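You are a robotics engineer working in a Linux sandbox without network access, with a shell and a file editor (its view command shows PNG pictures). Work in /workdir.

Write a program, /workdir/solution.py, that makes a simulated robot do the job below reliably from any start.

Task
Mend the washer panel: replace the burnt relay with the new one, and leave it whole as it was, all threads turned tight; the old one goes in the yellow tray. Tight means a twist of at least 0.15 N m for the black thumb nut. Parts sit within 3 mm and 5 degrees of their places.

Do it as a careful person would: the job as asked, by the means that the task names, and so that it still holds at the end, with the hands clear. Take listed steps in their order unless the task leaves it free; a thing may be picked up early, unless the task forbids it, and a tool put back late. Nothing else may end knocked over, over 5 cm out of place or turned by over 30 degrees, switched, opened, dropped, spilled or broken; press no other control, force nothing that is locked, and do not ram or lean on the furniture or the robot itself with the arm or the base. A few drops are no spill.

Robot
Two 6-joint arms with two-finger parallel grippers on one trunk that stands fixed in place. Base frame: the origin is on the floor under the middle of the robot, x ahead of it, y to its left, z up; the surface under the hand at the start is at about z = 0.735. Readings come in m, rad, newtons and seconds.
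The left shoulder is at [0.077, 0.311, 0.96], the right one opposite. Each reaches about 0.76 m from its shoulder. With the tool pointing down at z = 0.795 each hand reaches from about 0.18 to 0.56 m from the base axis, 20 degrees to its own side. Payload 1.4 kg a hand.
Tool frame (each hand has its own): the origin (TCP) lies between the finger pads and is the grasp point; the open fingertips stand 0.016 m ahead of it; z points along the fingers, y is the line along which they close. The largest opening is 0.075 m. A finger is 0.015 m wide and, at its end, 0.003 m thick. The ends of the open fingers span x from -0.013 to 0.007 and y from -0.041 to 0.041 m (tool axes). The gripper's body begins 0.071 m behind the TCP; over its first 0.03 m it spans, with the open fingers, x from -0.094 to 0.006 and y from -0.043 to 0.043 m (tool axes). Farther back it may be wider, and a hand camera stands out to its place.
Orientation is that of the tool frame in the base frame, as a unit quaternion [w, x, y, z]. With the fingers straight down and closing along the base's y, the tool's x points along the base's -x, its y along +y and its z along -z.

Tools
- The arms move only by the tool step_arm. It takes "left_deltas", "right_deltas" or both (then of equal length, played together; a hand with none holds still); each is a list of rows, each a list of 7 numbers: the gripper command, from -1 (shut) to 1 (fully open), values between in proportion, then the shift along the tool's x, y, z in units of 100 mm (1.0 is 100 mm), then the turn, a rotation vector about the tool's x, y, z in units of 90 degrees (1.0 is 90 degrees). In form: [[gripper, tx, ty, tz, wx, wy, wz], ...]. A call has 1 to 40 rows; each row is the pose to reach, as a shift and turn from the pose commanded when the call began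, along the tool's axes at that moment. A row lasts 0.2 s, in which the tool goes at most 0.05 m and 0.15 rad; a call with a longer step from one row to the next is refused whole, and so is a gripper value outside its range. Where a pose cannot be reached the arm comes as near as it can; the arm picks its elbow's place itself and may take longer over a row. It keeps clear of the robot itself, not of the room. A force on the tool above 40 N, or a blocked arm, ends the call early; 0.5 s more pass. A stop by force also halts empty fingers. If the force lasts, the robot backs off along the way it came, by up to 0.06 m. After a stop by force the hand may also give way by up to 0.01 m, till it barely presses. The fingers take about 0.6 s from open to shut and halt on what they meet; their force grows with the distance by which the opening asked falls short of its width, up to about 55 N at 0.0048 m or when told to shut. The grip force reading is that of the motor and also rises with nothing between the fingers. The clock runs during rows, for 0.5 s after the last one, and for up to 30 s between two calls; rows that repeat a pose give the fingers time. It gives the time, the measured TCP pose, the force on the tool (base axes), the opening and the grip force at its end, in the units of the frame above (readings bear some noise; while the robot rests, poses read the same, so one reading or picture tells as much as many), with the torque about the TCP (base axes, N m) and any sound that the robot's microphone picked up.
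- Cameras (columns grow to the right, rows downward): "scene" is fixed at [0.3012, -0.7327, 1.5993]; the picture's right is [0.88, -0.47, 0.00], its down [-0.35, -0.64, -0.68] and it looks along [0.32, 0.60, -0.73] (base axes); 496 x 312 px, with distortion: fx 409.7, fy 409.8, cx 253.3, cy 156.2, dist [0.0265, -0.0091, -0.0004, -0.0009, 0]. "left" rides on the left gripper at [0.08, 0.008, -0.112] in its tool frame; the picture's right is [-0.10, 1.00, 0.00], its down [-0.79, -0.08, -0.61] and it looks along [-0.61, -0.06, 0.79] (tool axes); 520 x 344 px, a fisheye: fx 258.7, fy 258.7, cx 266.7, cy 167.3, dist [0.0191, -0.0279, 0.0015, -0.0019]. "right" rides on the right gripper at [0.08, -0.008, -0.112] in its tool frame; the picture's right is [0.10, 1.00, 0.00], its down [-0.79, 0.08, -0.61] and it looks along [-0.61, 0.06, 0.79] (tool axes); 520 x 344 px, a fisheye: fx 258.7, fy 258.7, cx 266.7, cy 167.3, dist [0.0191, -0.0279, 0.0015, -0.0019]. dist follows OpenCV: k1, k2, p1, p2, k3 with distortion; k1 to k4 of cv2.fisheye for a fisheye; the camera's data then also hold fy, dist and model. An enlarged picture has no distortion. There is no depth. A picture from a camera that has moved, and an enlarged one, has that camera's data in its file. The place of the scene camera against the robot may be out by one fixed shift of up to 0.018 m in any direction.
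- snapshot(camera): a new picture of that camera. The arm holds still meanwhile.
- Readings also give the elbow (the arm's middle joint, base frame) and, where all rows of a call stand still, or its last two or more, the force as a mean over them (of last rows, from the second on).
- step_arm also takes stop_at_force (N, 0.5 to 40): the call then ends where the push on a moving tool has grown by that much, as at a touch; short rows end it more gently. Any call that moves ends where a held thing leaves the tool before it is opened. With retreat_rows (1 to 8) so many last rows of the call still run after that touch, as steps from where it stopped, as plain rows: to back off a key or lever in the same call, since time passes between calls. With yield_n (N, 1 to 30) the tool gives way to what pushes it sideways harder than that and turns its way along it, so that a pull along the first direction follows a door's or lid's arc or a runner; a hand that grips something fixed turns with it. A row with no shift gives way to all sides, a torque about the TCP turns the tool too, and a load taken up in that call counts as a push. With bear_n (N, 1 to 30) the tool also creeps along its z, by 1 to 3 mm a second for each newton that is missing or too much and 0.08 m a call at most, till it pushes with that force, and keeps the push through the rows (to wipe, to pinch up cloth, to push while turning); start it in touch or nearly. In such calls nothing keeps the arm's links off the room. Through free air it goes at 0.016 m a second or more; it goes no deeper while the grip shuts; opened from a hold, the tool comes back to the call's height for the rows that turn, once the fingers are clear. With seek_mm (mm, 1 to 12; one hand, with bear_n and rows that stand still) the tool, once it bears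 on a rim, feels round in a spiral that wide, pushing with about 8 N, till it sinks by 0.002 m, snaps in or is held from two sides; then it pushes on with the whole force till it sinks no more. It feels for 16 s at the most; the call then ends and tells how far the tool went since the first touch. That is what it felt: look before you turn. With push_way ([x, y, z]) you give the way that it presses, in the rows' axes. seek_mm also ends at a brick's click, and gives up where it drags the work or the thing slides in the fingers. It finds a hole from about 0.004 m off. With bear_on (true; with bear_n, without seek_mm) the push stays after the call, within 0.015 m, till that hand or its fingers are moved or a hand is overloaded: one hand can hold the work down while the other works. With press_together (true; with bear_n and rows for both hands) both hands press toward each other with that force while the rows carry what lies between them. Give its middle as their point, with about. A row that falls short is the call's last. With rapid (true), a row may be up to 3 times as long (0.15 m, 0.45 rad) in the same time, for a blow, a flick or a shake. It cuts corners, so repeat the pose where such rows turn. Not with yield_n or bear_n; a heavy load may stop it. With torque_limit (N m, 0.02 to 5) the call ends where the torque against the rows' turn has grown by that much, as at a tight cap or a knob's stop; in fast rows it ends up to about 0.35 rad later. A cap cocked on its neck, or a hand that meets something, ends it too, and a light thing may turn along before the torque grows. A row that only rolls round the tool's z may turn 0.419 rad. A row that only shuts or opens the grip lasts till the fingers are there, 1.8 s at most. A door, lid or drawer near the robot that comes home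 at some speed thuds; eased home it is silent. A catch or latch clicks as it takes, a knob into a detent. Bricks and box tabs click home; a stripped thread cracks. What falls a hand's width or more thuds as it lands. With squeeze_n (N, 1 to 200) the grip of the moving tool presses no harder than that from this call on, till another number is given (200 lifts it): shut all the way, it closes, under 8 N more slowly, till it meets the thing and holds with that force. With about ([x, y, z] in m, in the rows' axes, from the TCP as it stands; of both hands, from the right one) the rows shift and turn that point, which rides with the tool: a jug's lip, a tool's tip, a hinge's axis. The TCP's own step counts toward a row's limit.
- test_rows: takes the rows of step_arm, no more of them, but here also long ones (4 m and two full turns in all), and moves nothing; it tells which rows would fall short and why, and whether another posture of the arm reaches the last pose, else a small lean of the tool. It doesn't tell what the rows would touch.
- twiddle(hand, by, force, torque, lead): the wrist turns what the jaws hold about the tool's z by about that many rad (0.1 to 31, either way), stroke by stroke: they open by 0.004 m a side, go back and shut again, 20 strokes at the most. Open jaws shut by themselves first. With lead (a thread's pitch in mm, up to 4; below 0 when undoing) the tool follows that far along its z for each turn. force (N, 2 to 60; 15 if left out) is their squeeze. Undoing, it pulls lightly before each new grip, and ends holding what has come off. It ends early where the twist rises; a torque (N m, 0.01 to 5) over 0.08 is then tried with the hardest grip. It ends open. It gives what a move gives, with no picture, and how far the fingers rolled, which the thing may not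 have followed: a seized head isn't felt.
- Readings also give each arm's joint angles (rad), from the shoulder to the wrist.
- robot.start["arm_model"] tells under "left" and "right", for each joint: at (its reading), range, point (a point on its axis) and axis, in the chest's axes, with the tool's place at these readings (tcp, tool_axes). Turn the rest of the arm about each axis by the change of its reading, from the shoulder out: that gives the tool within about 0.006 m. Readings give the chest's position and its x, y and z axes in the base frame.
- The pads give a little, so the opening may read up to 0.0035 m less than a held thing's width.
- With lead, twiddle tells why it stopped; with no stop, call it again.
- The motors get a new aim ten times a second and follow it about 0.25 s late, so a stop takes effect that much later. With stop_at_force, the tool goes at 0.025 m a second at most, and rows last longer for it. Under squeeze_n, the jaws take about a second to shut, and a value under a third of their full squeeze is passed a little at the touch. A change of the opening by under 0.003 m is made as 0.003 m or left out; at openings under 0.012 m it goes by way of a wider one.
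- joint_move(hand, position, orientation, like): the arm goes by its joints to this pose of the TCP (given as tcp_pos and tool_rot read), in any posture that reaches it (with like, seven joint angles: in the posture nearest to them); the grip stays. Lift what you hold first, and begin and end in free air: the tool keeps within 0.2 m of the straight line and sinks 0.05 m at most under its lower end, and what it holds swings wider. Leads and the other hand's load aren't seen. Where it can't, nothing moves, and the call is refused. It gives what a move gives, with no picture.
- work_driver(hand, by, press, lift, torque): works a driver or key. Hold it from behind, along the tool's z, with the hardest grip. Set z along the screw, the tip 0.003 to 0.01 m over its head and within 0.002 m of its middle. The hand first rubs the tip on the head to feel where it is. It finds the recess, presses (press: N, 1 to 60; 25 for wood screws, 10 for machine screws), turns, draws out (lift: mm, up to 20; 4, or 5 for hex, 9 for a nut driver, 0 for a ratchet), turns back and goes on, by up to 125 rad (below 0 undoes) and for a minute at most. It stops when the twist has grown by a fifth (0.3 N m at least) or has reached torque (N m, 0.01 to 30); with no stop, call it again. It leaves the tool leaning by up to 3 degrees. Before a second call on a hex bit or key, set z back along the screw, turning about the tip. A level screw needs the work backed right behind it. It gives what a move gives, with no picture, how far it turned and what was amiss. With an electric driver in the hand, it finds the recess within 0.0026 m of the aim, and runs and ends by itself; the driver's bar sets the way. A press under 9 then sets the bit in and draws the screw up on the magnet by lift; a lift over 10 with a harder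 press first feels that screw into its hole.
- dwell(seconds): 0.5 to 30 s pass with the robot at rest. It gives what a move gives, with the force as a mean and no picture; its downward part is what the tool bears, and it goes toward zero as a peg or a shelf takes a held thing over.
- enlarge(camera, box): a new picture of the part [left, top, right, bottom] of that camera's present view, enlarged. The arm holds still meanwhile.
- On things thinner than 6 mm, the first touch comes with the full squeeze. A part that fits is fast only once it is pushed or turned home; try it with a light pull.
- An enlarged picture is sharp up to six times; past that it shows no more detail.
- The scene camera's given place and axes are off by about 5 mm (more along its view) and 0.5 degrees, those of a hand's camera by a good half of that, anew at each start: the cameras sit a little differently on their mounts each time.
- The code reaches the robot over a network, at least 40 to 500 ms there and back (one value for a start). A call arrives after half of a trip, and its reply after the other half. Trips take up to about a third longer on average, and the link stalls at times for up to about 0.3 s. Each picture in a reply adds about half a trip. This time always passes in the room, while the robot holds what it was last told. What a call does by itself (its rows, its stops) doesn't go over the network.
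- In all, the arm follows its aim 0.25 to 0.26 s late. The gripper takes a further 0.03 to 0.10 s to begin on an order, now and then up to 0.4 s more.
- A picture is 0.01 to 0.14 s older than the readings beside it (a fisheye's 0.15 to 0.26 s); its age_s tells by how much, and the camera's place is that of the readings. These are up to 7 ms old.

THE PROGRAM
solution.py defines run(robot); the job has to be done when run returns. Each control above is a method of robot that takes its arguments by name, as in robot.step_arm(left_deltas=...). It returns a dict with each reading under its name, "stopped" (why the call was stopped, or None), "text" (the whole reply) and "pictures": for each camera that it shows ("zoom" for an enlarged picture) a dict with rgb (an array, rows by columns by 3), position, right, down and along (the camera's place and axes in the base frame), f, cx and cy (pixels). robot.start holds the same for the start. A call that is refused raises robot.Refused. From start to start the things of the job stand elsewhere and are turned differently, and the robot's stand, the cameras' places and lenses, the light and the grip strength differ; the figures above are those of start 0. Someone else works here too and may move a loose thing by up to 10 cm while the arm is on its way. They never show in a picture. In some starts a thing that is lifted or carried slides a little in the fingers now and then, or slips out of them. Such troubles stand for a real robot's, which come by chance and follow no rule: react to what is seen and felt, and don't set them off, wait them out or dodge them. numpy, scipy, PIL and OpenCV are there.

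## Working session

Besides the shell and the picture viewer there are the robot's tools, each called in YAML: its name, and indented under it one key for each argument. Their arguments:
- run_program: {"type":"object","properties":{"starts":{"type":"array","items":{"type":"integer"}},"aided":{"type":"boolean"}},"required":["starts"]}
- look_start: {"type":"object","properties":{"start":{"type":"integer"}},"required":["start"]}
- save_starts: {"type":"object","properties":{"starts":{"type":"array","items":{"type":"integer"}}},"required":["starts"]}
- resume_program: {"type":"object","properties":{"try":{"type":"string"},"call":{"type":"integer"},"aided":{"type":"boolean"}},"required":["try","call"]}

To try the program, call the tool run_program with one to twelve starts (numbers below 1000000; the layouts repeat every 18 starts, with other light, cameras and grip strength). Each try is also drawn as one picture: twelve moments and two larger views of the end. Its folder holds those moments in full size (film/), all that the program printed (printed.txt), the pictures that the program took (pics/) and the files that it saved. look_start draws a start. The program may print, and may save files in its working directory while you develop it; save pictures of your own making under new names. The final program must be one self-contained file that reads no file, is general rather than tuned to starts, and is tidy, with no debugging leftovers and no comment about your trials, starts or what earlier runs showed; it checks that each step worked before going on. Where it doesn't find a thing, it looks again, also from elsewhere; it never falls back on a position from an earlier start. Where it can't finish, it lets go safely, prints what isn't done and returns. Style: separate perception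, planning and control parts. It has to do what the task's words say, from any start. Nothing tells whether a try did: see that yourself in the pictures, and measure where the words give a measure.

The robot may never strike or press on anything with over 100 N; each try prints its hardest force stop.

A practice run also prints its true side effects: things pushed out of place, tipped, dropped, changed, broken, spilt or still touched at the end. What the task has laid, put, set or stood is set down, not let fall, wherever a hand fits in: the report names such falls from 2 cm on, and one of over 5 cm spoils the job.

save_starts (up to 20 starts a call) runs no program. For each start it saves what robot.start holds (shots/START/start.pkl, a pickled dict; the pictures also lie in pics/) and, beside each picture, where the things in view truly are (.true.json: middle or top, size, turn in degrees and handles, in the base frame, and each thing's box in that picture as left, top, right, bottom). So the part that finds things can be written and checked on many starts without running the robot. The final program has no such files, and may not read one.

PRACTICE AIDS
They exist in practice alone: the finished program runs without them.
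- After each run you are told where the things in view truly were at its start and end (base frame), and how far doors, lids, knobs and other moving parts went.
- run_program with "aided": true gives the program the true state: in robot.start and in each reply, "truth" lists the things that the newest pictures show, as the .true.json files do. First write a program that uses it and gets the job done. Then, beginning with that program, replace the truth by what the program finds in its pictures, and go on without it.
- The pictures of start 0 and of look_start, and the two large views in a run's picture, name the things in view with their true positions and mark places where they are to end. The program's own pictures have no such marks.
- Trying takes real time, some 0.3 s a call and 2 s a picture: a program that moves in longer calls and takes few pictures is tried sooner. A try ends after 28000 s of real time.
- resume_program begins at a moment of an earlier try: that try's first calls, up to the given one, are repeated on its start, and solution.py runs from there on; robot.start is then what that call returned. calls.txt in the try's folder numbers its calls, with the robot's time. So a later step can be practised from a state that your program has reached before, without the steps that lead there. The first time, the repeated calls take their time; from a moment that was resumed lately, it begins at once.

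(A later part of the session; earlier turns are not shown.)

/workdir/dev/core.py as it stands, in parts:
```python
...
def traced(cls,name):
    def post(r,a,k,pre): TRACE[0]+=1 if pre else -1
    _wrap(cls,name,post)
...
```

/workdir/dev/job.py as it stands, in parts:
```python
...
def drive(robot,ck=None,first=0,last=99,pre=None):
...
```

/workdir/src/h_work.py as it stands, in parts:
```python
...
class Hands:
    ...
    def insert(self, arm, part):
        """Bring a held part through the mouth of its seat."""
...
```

View /workdir/runs/045_start238/film.png

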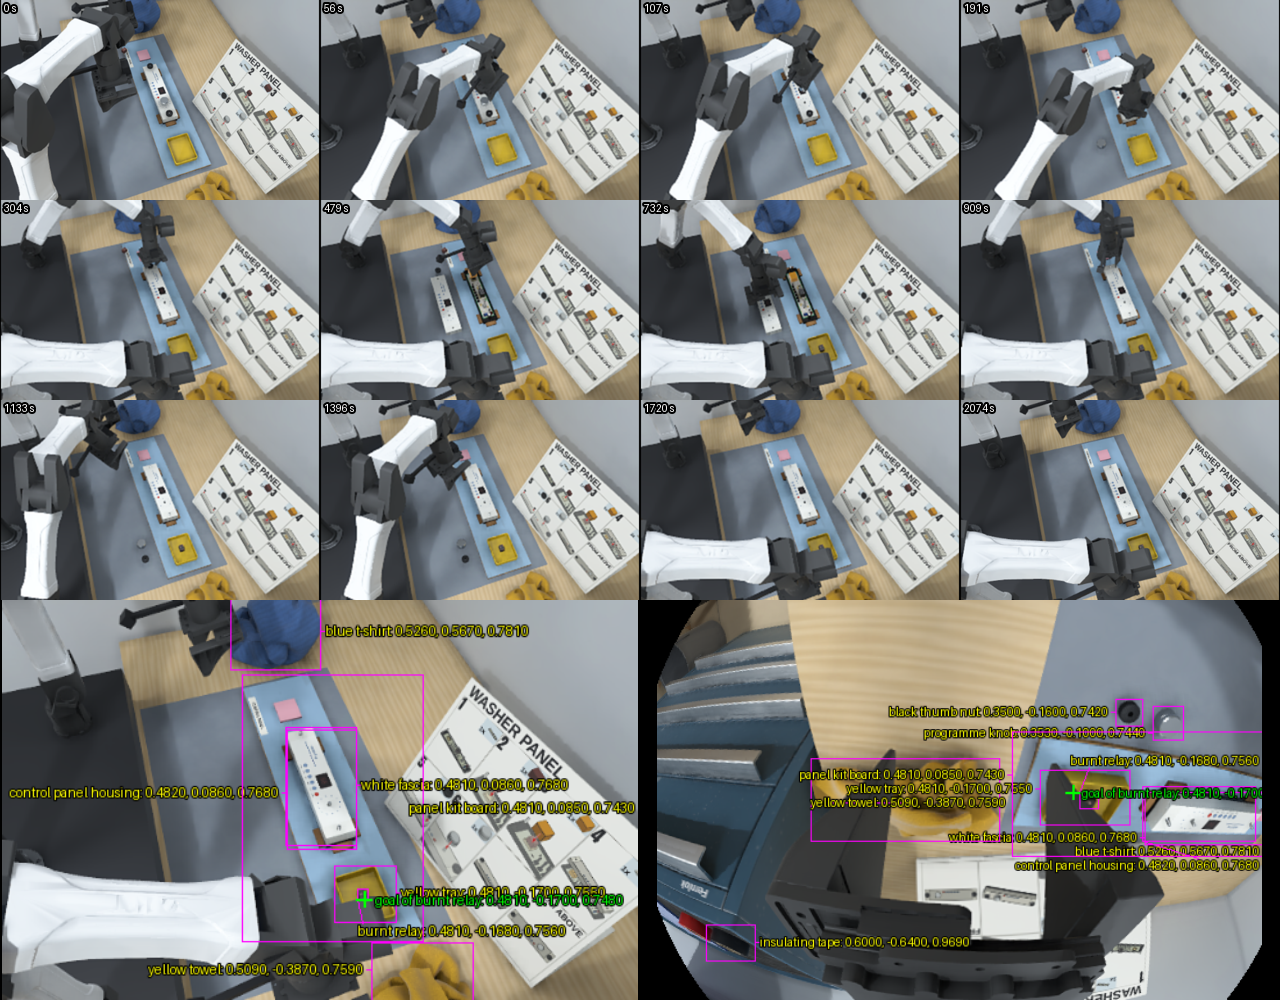

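View /workdir/runs/045_start251/film.png

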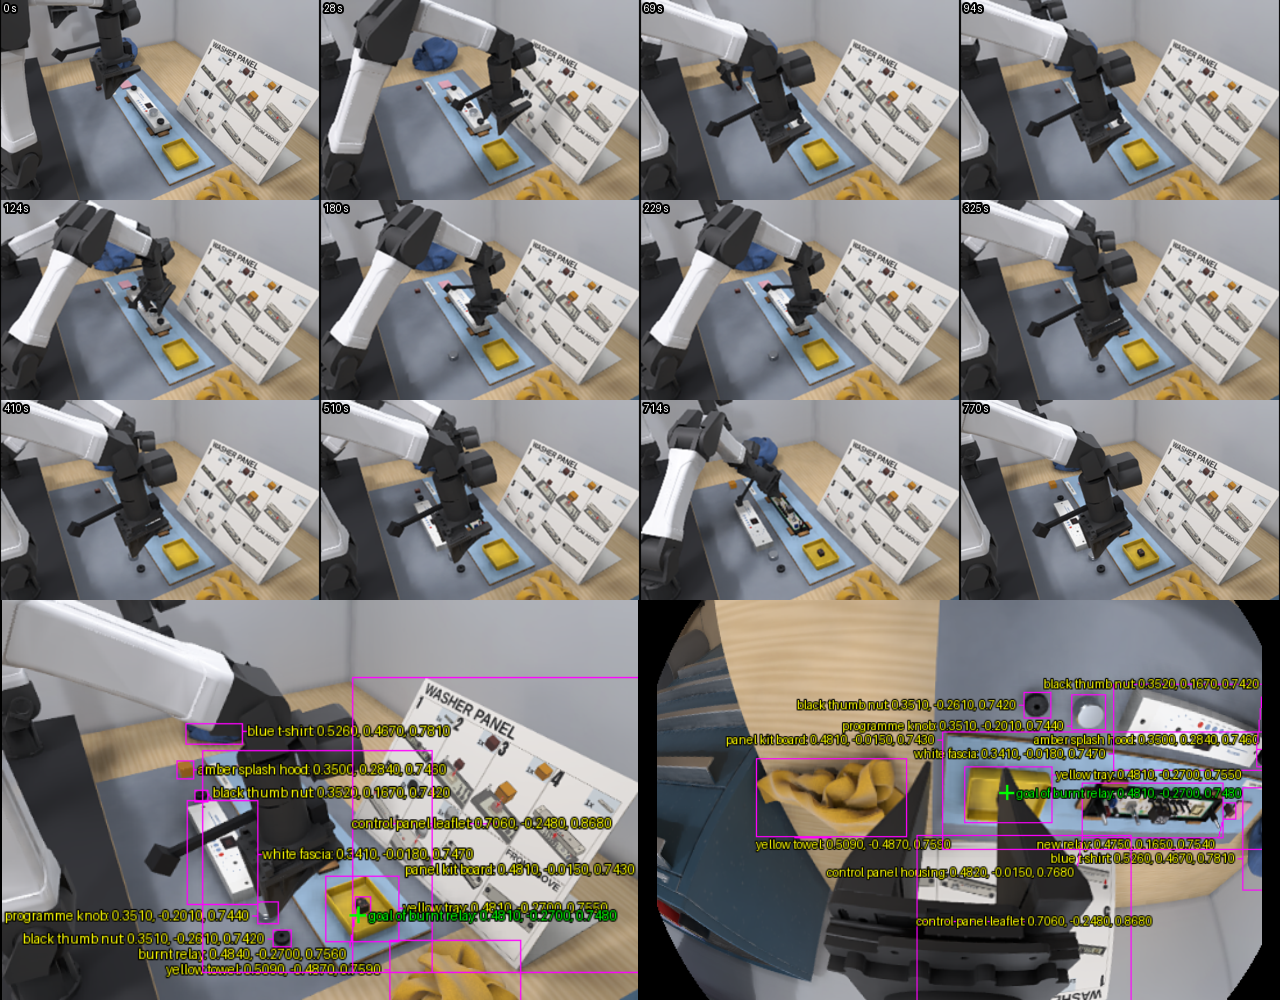

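```bash
cd /workdir; ls runs/045_start238/pics | head -8; awk '$2>790 && $2<1080' runs/045_start238/calls.txt | awk '{printf "%s:%s:%s ", $1,$2,substr($4,1,1)}'; echo; cat /tmp/pp.py; cat runs/045_start238/pics/$(ls runs/045_start238/pics | grep json | sed -n 50p); echo; awk '$2>650' runs/045_start251/calls.txt | awk '{printf "%s:%s:%s ", $1,$2,substr($4,1,1)}'; ls runs/045_start251/pics | tail -12
```

```text
000_left.json
000_left.png
000_right.json
000_right.png
000_scene.json
000_scene.png
004_zoom.json
004_zoom.png
351:795.3:s 352:796.5:d 353:796.7:e 354:796.9:e 355:799.3:s 356:800.5:d 357:800.7:e 358:800.9:e 359:803.0:s 360:804.6:s 361:806.3:s 362:808.0:s 363:809.7:s 364:811.4:s 365:814.2:s 366:817.1:s 367:820.0:s 368:822.9:s 369:825.8:s 370:828.6:s 371:829.8:d 372:830.0:e 373:830.2:e 374:831.7:s 375:832.8:s 376:835.0:s 377:840.0:s 378:841.1:d 379:841.3:e 380:841.5:e 381:844.6:s 382:846.2:s 383:847.9:s 384:849.6:s 385:851.3:s 386:861.6:s 387:869.2:s 388:877.5:s 389:885.4:s 390:893.1:s 391:900.8:s 392:909.1:s 393:917.1:s 394:925.2:s 395:933.3:s 396:941.1:s 397:949.0:s 398:956.9:s 399:964.6:s 400:972.6:s 401:980.5:s 402:981.5:s 403:983.6:s 404:984.7:s 405:985.8:s 406:988.0:s 407:989.2:d 408:989.4:e 409:989.6:e 410:992.1:s 411:993.3:d 412:993.4:e 413:993.7:e 414:996.2:s 415:997.4:d 416:997.5:e 417:997.8:e 418:1000.3:s 419:1004.8:s 420:1006.0:d 421:1006.1:e 422:1006.8:e 423:1009.0:e 424:1010.4:e 425:1011.8:e 426:1019.1:s 427:1020.2:d 428:1020.4:e 429:1021.1:e 430:1024.0:e 431:1025.5:e 432:1029.5:e 433:1034.3:s 434:1035.5:d 435:1035.6:e 436:1036.3:e 437:1038.4:e 438:1042.4:e 439:1043.8:e 440:1048.3:s 441:1049.5:d 442:1049.7:e 443:1050.2:e 444:1051.7:e 445:1053.1:e 446:1056.2:e 447:1061.6:s 448:1062.8:d 449:1063.0:e 450:1063.6:e 451:1065.9:e 452:1067.3:e 453:1068.7:e 454:1074.9:s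 455:1076.0:d 456:1076.2:e 457:1076.8:e 458:1078.2:e 459:1079.5:e 
import sys,cv2,glob,numpy as np
run=sys.argv[1];ims=[]
for n in sys.argv[2:]:
    f=f'/workdir/runs/{run}/pics/{int(n):03d}_zoom.png';im=cv2.imread(f)
    if im is None: continue
    im=cv2.resize(im,(400,400),interpolation=cv2.INTER_AREA);cv2.putText(im,n,(5,20),0,.6,(0,255,255),2);ims.append(im)
while len(ims)%4: ims.append(ims[0]*0)
cv2.imwrite('/tmp/m.png',np.vstack([np.hstack(ims[i:i+4]) for i in range(0,len(ims),4)]))
{"position": [0.3347, -0.0002, 1.003], "right": [-0.469, 0.8832, -0.0006], "down": [0.4605, 0.245, 0.8532], "along": [0.7538, 0.3998, -0.5215], "f": 1725.0, "cx": 752.8, "cy": 470.9, "age_s": 0.172}
261:651.1:s 262:652.5:s 263:661.0:s 264:662.0:d 265:662.1:e 266:662.3:e 267:664.7:s 268:665.8:d 269:665.9:e 270:666.0:e 271:668.2:s 272:669.8:s 273:671.4:s 274:673.2:s 275:674.8:s 276:676.4:s 277:678.0:s 278:679.6:s 279:681.2:s 280:684.1:s 281:686.9:s 282:689.8:s 283:692.6:s 284:695.4:s 285:698.2:s 286:699.2:s 287:701.0:s 288:702.1:d 289:702.2:e 290:702.3:e 291:707.7:s 292:708.8:d 293:708.9:e 294:709.0:e 295:711.1:s 296:712.7:s 297:714.3:s 298:715.9:s 299:717.5:s 300:719.1:s 301:720.8:s 302:722.5:s 303:724.1:s 304:725.7:s 305:726.8:d 306:726.9:e 307:727.0:e 308:728.5:s 309:729.5:s 310:730.5:s 311:731.6:s 312:732.6:s 313:733.7:s 314:734.7:s 315:735.7:s 316:736.7:s 317:737.7:s 318:738.7:s 319:739.6:j 320:740.6:s 321:741.6:s 322:744.0:s 323:747.7:s 324:748.5:j 325:749.5:s 326:750.5:s 327:751.3:s 328:752.1:j 329:753.1:s 330:754.1:s 331:755.0:s 332:755.8:j 333:756.6:s 334:757.4:j 335:758.4:s 336:760.3:s 337:762.5:s 338:769.9:s 336_zoom.json
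336_zoom.png
337_zoom.json
337_zoom.png
340_zoom.json
340_zoom.png
341_zoom.json
341_zoom.png
354_zoom.json
354_zoom.png
355_zoom.json
355_zoom.png
```

```bash
cd /workdir; python3 - <<'E'
import re,os
for run,lo,hi in(('045_start238',340,425),('045_start251',255,338)):
    calls=[l.split() for l in open(f'runs/{run}/calls.txt')]
    en=[int(c[0]) for c in calls if c[3]=='enlarge']
    pics=sorted(int(f[:-9]) for f in os.listdir(f'runs/{run}/pics') if f.endswith('zoom.png'))
    print(len(en),len(pics),[(c,p) for c,p in zip(en,pics) if lo<=c<=hi])
E
```

```text
484 484 [(342, 390), (346, 395), (347, 396), (353, 402), (354, 403), (357, 406), (358, 407), (372, 422), (373, 423), (379, 429), (380, 430), (408, 461), (409, 462), (412, 465), (413, 466), (416, 469), (417, 470), (421, 474), (422, 475), (423, 476), (424, 477), (425, 478)]
66 66 [(257, 303), (258, 304), (265, 311), (266, 312), (269, 315), (270, 316), (289, 336), (290, 337), (293, 340), (294, 341), (306, 354), (307, 355)]
```

```bash
cd /workdir; python3 /tmp/pp.py 045_start238 390 396 403 407 422 423 429 430 461 462 466 474; cp /tmp/m.png /tmp/m1.png; python3 /tmp/pp.py 045_start251 303 304 311 312 315 316 336 337 340 341 354 355
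```

```text
(no output)
```

View /tmp/m1.png

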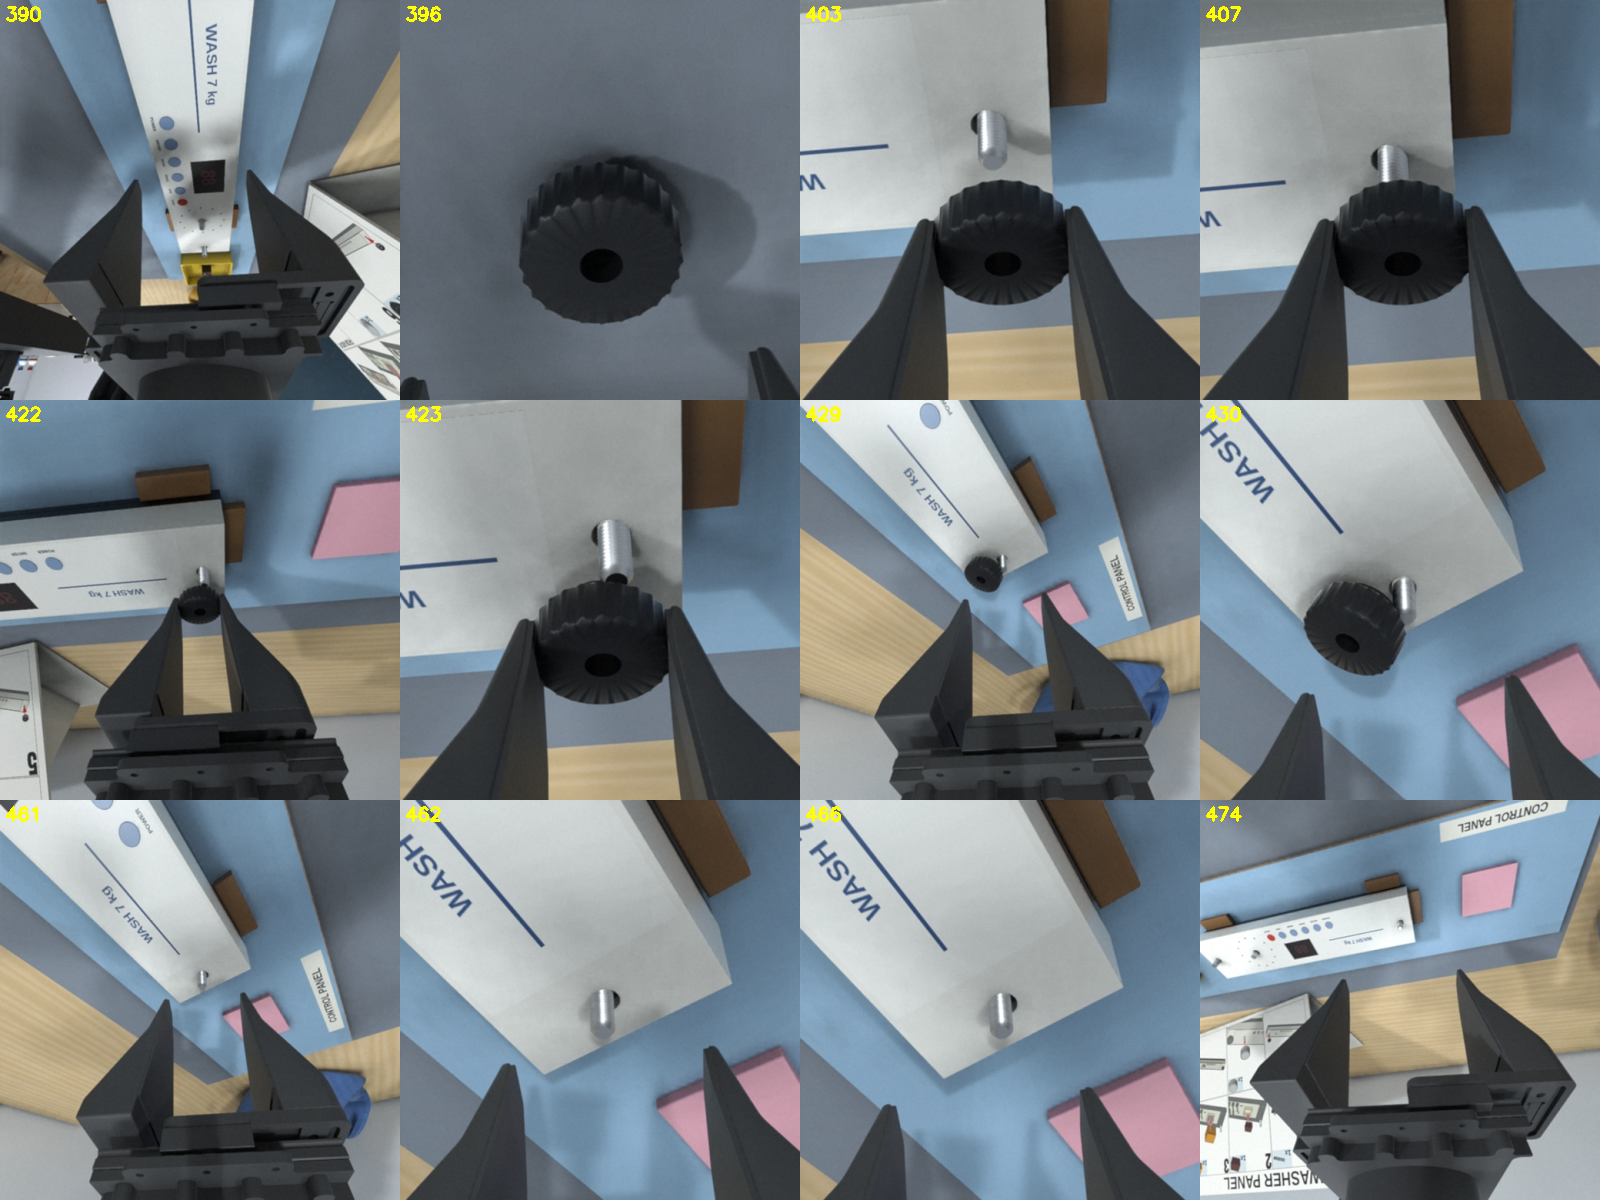

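View /tmp/m.png

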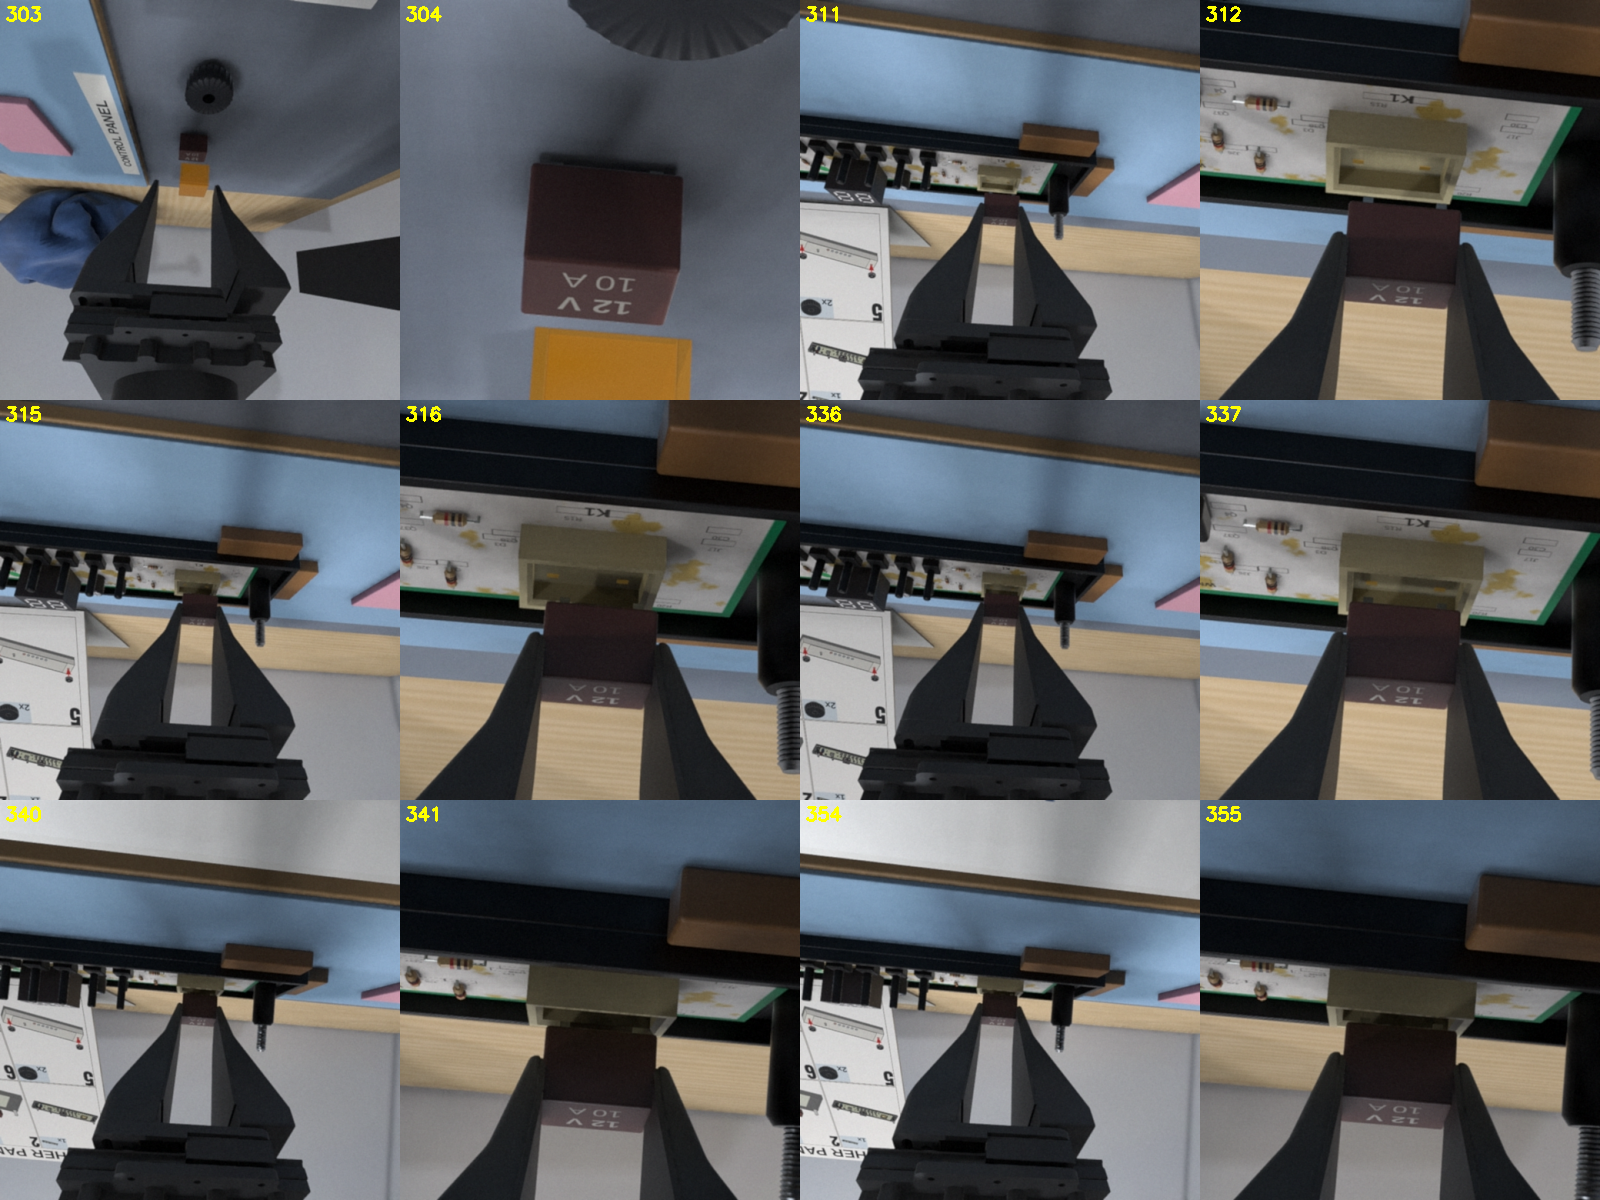

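```bash
cd /workdir; cat tools/dev.sh; bash tools/dev.sh; cat solution.py; cat dev/core.py
```

```text
#!/bin/bash
# freeze the present source so that edits during a run do no harm
cd /workdir; printf "import sys;sys.path.insert(0,'/workdir/dev')\nfrom job import *\ndef run(robot): drive(robot$1)\n" > solution.py
import sys;sys.path.insert(0,'/workdir/dev')
from job import *
def run(robot): drive(robot)
import glob,pickle,time,sys,os
for _f in sorted(glob.glob('/workdir/src/[a-z]_*.py')):
    exec(compile(open(_f).read(),_f,'exec'))
np.set_printoptions(precision=4,suppress=True,linewidth=170)
class Spy:
    """counts calls and logs replies"""
    def __init__(s,robot,n=0): s._r=robot;s.start=robot.start;s.Refused=robot.Refused;s.n=n;s.log=[];s.arms={}
    def __getattr__(s,k):
        f=getattr(s._r,k)
        def g(**kw):
            r=f(**kw);s.n+=1
            ex={a:b for a,b in r.items() if not (a.startswith(('left_','right_','chest')) or a in('text','pictures','time_s','stopped','truth') or a=='stops so far' or a.startswith('stopped in') or 'joints allow' in a or 'times; it has' in a)}
            if ex or r['stopped']: print(f'   [{s.n}] {k}:',r['stopped'],ex)
            e=dict(n=s.n,kind=k,kw=kw,r={a:b for a,b in r.items() if a!='text'})
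            if k=='enlarge' and kw['camera'] in s.arms:
                a=s.arms[kw['camera']];e.update(q=a.q,qc=a.command,opening=a.opening,mount=a.mount,tool=a.tool if a.calibration else None)
            s.log.append(e)
            return r
        return g
def checkpoint(spy,name,state):
    rs=[(a,a.robot,a.reply) for a in spy.arms.values()]
    for a,_,_ in rs: a.robot=None;a.reply=None
    pickle.dump((spy.n,spy.arms,state),open(f'ck_{name}.pkl','wb'))
    for a,r,p in rs: a.robot=r;a.reply=p
    print(f'== checkpoint {name} at call {spy.n}')
def restore(robot,path):
    n,arms,state=pickle.load(open(path,'rb'))
    spy=Spy(robot,n);spy.arms=arms
    for a in arms.values(): a.robot=spy
    return spy,arms,state
def save(spy): pickle.dump(spy.log,open('log.pkl','wb'))
def truth(robot,name): return [t for t in robot.start['truth'] if t['name']==name]
def tool_at(place,yaw,lean,point=(0,0,0.016)):
    R=rotation(UP*yaw)@rotation([0,-lean,0])@np.diag([-1.,1,-1])
    return pose(R,np.array(place)-R@point)
def draw(pic,infos,scale=2):
    im=cv2.resize(pic.rgb[...,::-1].astype(np.uint8),None,fx=scale,fy=scale,interpolation=cv2.INTER_CUBIC)
    for o in infos:
        if o['pic'] is not pic: continue
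        for uv,d,q in zip(pic.pixels(o['X']),o['d'],o['q']):
            c=(0,255,0) if q>0 and abs(d)<1.3 else (0,0,255) if q>0 else (255,0,255)
            cv2.circle(im,tuple(int(round(((a+.5)*scale-.5)*16)) for a in uv),int(8*scale+4),c,-1,cv2.LINE_AA,4)
    return im
def render(pic,solids,up):
    u,v=np.meshgrid(np.arange(pic.size[0]),np.arange(pic.size[1]))
    _,w,n=cast(solids,pic.rays(np.c_[u.ravel(),v.ravel()]))
    return shade(solids,w,n,up).reshape(*u.shape,3)[...,::-1].astype(np.uint8)
def ortho(pic,board,z,xr,yr,ppm=4,grid=10):
    ys=np.arange(yr[1],yr[0],-1/ppm);xs=np.arange(xr[1],xr[0],-1/ppm)
    Y,X=np.meshgrid(ys,xs)
    uv=pic.pixels(carry(board,np.stack([X,Y,np.full_like(X,z)],-1)/1000)).astype(np.float32)
    im=cv2.remap(np.ascontiguousarray(pic.rgb[...,::-1]).astype(np.uint8),uv[...,0],uv[...,1],cv2.INTER_CUBIC)
    if grid:
        ov=im.copy()
        gy=range(int(np.ceil(yr[0]/grid))*grid,int(yr[1])+1,grid);gx=range(int(np.ceil(xr[0]/grid))*grid,int(xr[1])+1,grid)
        for y in gy: c=int(round((yr[1]-y)*ppm));cv2.line(ov,(c,0),(c,im.shape[0]),(255,0,255),1)
        for x in gx: c=int(round((xr[1]-x)*ppm));cv2.line(ov,(0,c),(im.shape[1],c),(255,0,255),1)
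        im=cv2.addWeighted(im,0.7,ov,0.3,0)
        for y in gy: cv2.putText(im,str(y),(int(round((yr[1]-y)*ppm))+1,10),0,0.35,(0,255,255),1)
        for x in gx: cv2.putText(im,str(x),(0,int(round((xr[1]-x)*ppm))-1),0,0.35,(0,255,255),1)
    return im
def tiles(ims,cols,path='/tmp/m.png'):
    h=max(i.shape[0] for i in ims);w=max(i.shape[1] for i in ims);ims=[np.pad(i,((0,h-i.shape[0]),(0,w-i.shape[1]),(0,0))) for i in ims]
    while len(ims)%cols: ims.append(ims[0]*0)
    cv2.imwrite(path,np.vstack([np.hstack(ims[i:i+cols]) for i in range(0,len(ims),cols)]))
def radial(arm,p):
    d=np.array(p)-carry(arm.calibration.base,arm.chain.points[0]);return np.arctan2(d[1],d[0])
def mm(v): return (np.asarray(v)*1000).round(1)
def tr(reply,name,base):
    return [(mm(carry(base,t['centre'])).tolist(),t['yaw'],t.get('tilt')) for t in reply['truth'] if t['name']==name]
def about(T,c,angle,rise=0):
    return upright(np.array(c)+UP*rise,angle)@pose(None,-np.array(c))@T
def put_down(a,T,push=3):
    a.glide(shifted(T,[0,0,0.004]));q0=a.joints_for(T)
    a.play([a.lead([q0])[0]+a.bearing(q0,-UP*push*s,TIP) for s in(0.3,0.6,1,1)]+[q0])
def survey(sc,a,poses,aim,half=50):
    for T in poses:
        a.swing(a.joints_for(T));sc.look(a,halves=(150,));a.picture(carry(a.mount@inverse(a.tool),aim),half)
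# ---------------- instrumentation
import functools
VERB=[1]
def _wrap(cls,name,post):
    f=getattr(cls,name);static=isinstance(cls.__dict__[name],staticmethod)
    def g(*a,**k):
        st=post(None,a,k,True)
        r=f(*a,**k);post((r,st),a,k,False);return r
    setattr(cls,name,staticmethod(g) if static else g)
SPY=[None]
def _adopt(r,a,k,pre):
    sc,v,m=a
    if pre: return v.arm.tool
    print(f'  [{SPY[0].n if SPY[0] else 0}] look {v.arm.side[0]} n={m.count} s={m.share:.2f}',mm(gap(v.arm.tool,r[1])) if r[0] else 'LOST',mm(m.slides) if r[0] and np.abs(m.slides*np.tile([1,1,.12],len(m.slides)//3)).max()>.0011 else '')
_wrap(Scene,'adopt',_adopt)
def _refit(r,a,k,pre):
    sc,p,v=a[:3]
    if pre: return p.where()
    m=LASTM[0]
    print(f'     refit {p.name} n={m.count} s={m.share:.2f}',mm(gap(p.where(),r[1])),'at',mm(p.where()[:3,3]))
LASTM=[None]
def _measure(r,a,k,pre):
    if not pre:
        LASTM[0]=r[0]
_wrap(Scene,'measure',_measure);_wrap(Scene,'refit',_refit)
TN={'fascia':'white fascia','knob':'programme knob','left nut':'black thumb nut','right nut':'black thumb nut','hood':'amber splash hood','burnt relay':'burnt relay','new relay':'new relay','tray':'yellow tray','housing':'control panel housing'}
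def true_pose(name,near=None):
    for e in SPY[0].log[::-1]:
        T=e['r'].get('truth')
        if T:
            b=[t for t in T if t['name']=='panel kit board'];c=[t for t in T if t['name']==TN[name]]
            if b and c:
                B=inverse(upright([*b[0]['centre'][:2],0.735],(b[0]['yaw']+90)*DEG))
                L=[(mm(carry(B,t['centre'])-UP*t['size'][2]/2).round().tolist(),wrap(t['yaw']+90,360),t.get('tilt')) for t in c]
                return min(L,key=lambda l:np.linalg.norm(np.array(l[0])-mm(near))) if near is not None else L
            return None
def _spot(r,a,k,pre):
    if not pre:
        p=a[1];print(f'     spot {p.name}',r[0],(mm(p.pose[:3,3]),round(yaw_of(p.pose)/DEG),*(() if p.standing else (f'LYING{p.tip/DEG:.0f}',)),*([f'tilt{tilt_of(p.pose)/DEG:.0f}'] if p.fallen else [])) if r[0] else '','true',true_pose(p.name,a[3]) if SPY[0] else '')
_wrap(Scene,'spot',_spot)
def _mount(r,a,k,pre):
    if pre: return a[0].mount
    print('  mount',a[0].side,r[0],mm(gap(inverse(r[1])@a[0].mount,np.eye(4))))
_wrap(Scene,'mount_camera',_mount)
def _trim(r,a,k,pre):
    if pre: return SPY[0].n,carry(a[1],a[2])-carry(a[0].tool,a[2])
    if SPY[0].n>r[1][0]: print('     trim',r[0],SPY[0].n-r[1][0],mm(r[1][1]),'->',mm(carry(a[1],a[2])-carry(a[0].tool,a[2])),mm(gap(a[1],a[0].tool)[3:]).round())
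_wrap(Arm,'trim',_trim)
TRACE=[0];HH=[None]
def _play(r,a,k,pre):
    if not pre and TRACE[0]:
        arm=a[0];print(f'      [{SPY[0].n}] {arm.side[0]} F',arm.force,'lag',mm(arm.command-arm.q).round(),'o',arm.opening,*[(mm(p.where()[:3,3]).tolist(),true_pose(p.name,p.where()[:3,3])) for p in HH[0].scene.parts if p.hand is arm])
_wrap(Arm,'play',_play)
def traced(cls,name):
    def post(r,a,k,pre): TRACE[0]+=1 if pre else -1
    _wrap(cls,name,post)
def overlay(pic,solids,others,up,scale=1):
    X,n,j,_=outline(pic,solids,others,up,5)
    if not len(X): return draw(pic,[],scale)
    d,q=find_edges(pic,pic.pixels(X),n,j,4)
    return draw(pic,[dict(pic=pic,X=X,d=d,q=q)],scale)
def dump(H,name):
    spy=SPY[0]
    for a in(H.left,H.right): a.robot=None
    pickle.dump((spy.n,H),open(f'ck_{name}.pkl','wb'))
    for a in(H.left,H.right): a.robot=spy
    print(f'== checkpoint {name} call {spy.n} t={max([e["r"].get("time_s",0) for e in spy.log]+[0])}',flush=True)
def attach(robot,H,n):
    spy=SPY[0]=Spy(robot,n);HH[0]=H
    for a in(H.left,H.right): a.robot=spy;spy.arms[a.side]=a
    return spy
def load(robot,path):
    n,H=pickle.load(open('/workdir/runs/'+path,'rb'));attach(robot,H,n);return H
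def _look(r,a,k,pre):
    if not pre and SPY[0]:
        sc,arm=a[0],a[1]
        SPY[0].log[-1]['scene']=dict(n=len(r[0].pictures),aim=a[2],tools={x.side:(x.tool,x.opening,x.mount) for x in sc.arms},parts={p.name:(p.pose,p.hand.side if p.hand else None,p.fitted) for p in sc.parts},rest=sc.new_relay.rest,rests={p.name:(p.rest,p.fallen) for p in sc.parts})
_wrap(Scene,'look',_look)
class Still:
    def __init__(s,side,tool,opening,mount): s.side,s.tool,s.opening,s.mount=side,tool,opening,mount
def views(run):
    """(call, scene, view, log entry) for each look of a run"""
    L=pickle.load(open(f'/workdir/runs/{run}/log.pkl','rb'));out={}
    for i,e in enumerate(L):
        if 'scene' in e:
            d=e['scene'];arms={k:Still(k,*v) for k,v in d['tools'].items()};sc=Scene(list(arms.values()))
            for p in sc.parts: p.pose,h,p.fitted=d['parts'][p.name];p.hand=arms.get(h)
            sc.new_relay.lay(d.get('rest',STANDING))
            for p in sc.parts:
                if 'rests' in d: p.lay(d['rests'][p.name][0]);p.fallen=d['rests'][p.name][1]
            e['after']=[Picture(x['r']['pictures']['zoom']) for x in itertools.takewhile(lambda x:x['kind']=='enlarge',L[i+1:])]
            out[e['n']]=sc,View(arms[e['kw']['camera']],[Picture(x['r']['pictures']['zoom']) for x in L[i+1-d['n']:i+1]]),e
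    return out
def respot(run,n,name,radius=0.03,show=None):
    """replay spot() on a logged look, with the logged close-ups"""
    V=views(run) if isinstance(run,str) else run
    sc,v,e=V[n];part=[p for p in sc.parts if p.name==name][0];centre=e['scene']['aim']
    floor,gains=sc.floor(centre,part),white_balance(v.pictures[0],sc.backdrop(v),v.up)
    yaws=(0 if part.pose is None else yaw_of(part.pose))+np.arange(-90,90,5)*DEG*(part.period>0)
    out=[]
    for T in sc.candidates(part,v,centre,radius+part.size[1],np.unique(yaws),3,floor,[part]):
        aim=carry(v.board@T,UP*part.size[2]/2)
        pics=[p for p in e['after'] if np.linalg.norm(p.pixels(aim)-260)<120]
        close=View(v.arm,pics[:1] or v.pictures[:1]);m=sc.stand(part,close,T)
        print(n,name,'cand',mm(T[:3,3]),round(yaw_of(T)/DEG),'closeup' if pics else 'wide','->',mm(m.pose[:3,3]),round(yaw_of(m.pose)/DEG),m.count,round(m.share,2),sc.colour_fits(part,close,m.pose,gains),gains.round(2))
        out.append(overlay(close.pictures[0],placed(part.solids,close.board@m.pose),sc.backdrop(close,[part]),v.up))
    return [v.pictures[0].rgb[...,::-1].astype(np.uint8)]+out

def tilt_of(T): return np.arccos(np.clip(T[2,2],-1,1))
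```

```bash
cd /workdir; cat > solution.py <<'E'
import sys;sys.path.insert(0,'/workdir/dev')
from job import *
traced(Hands,'lower')
def run(robot): drive(robot)
E
```

```text
(no output)
```

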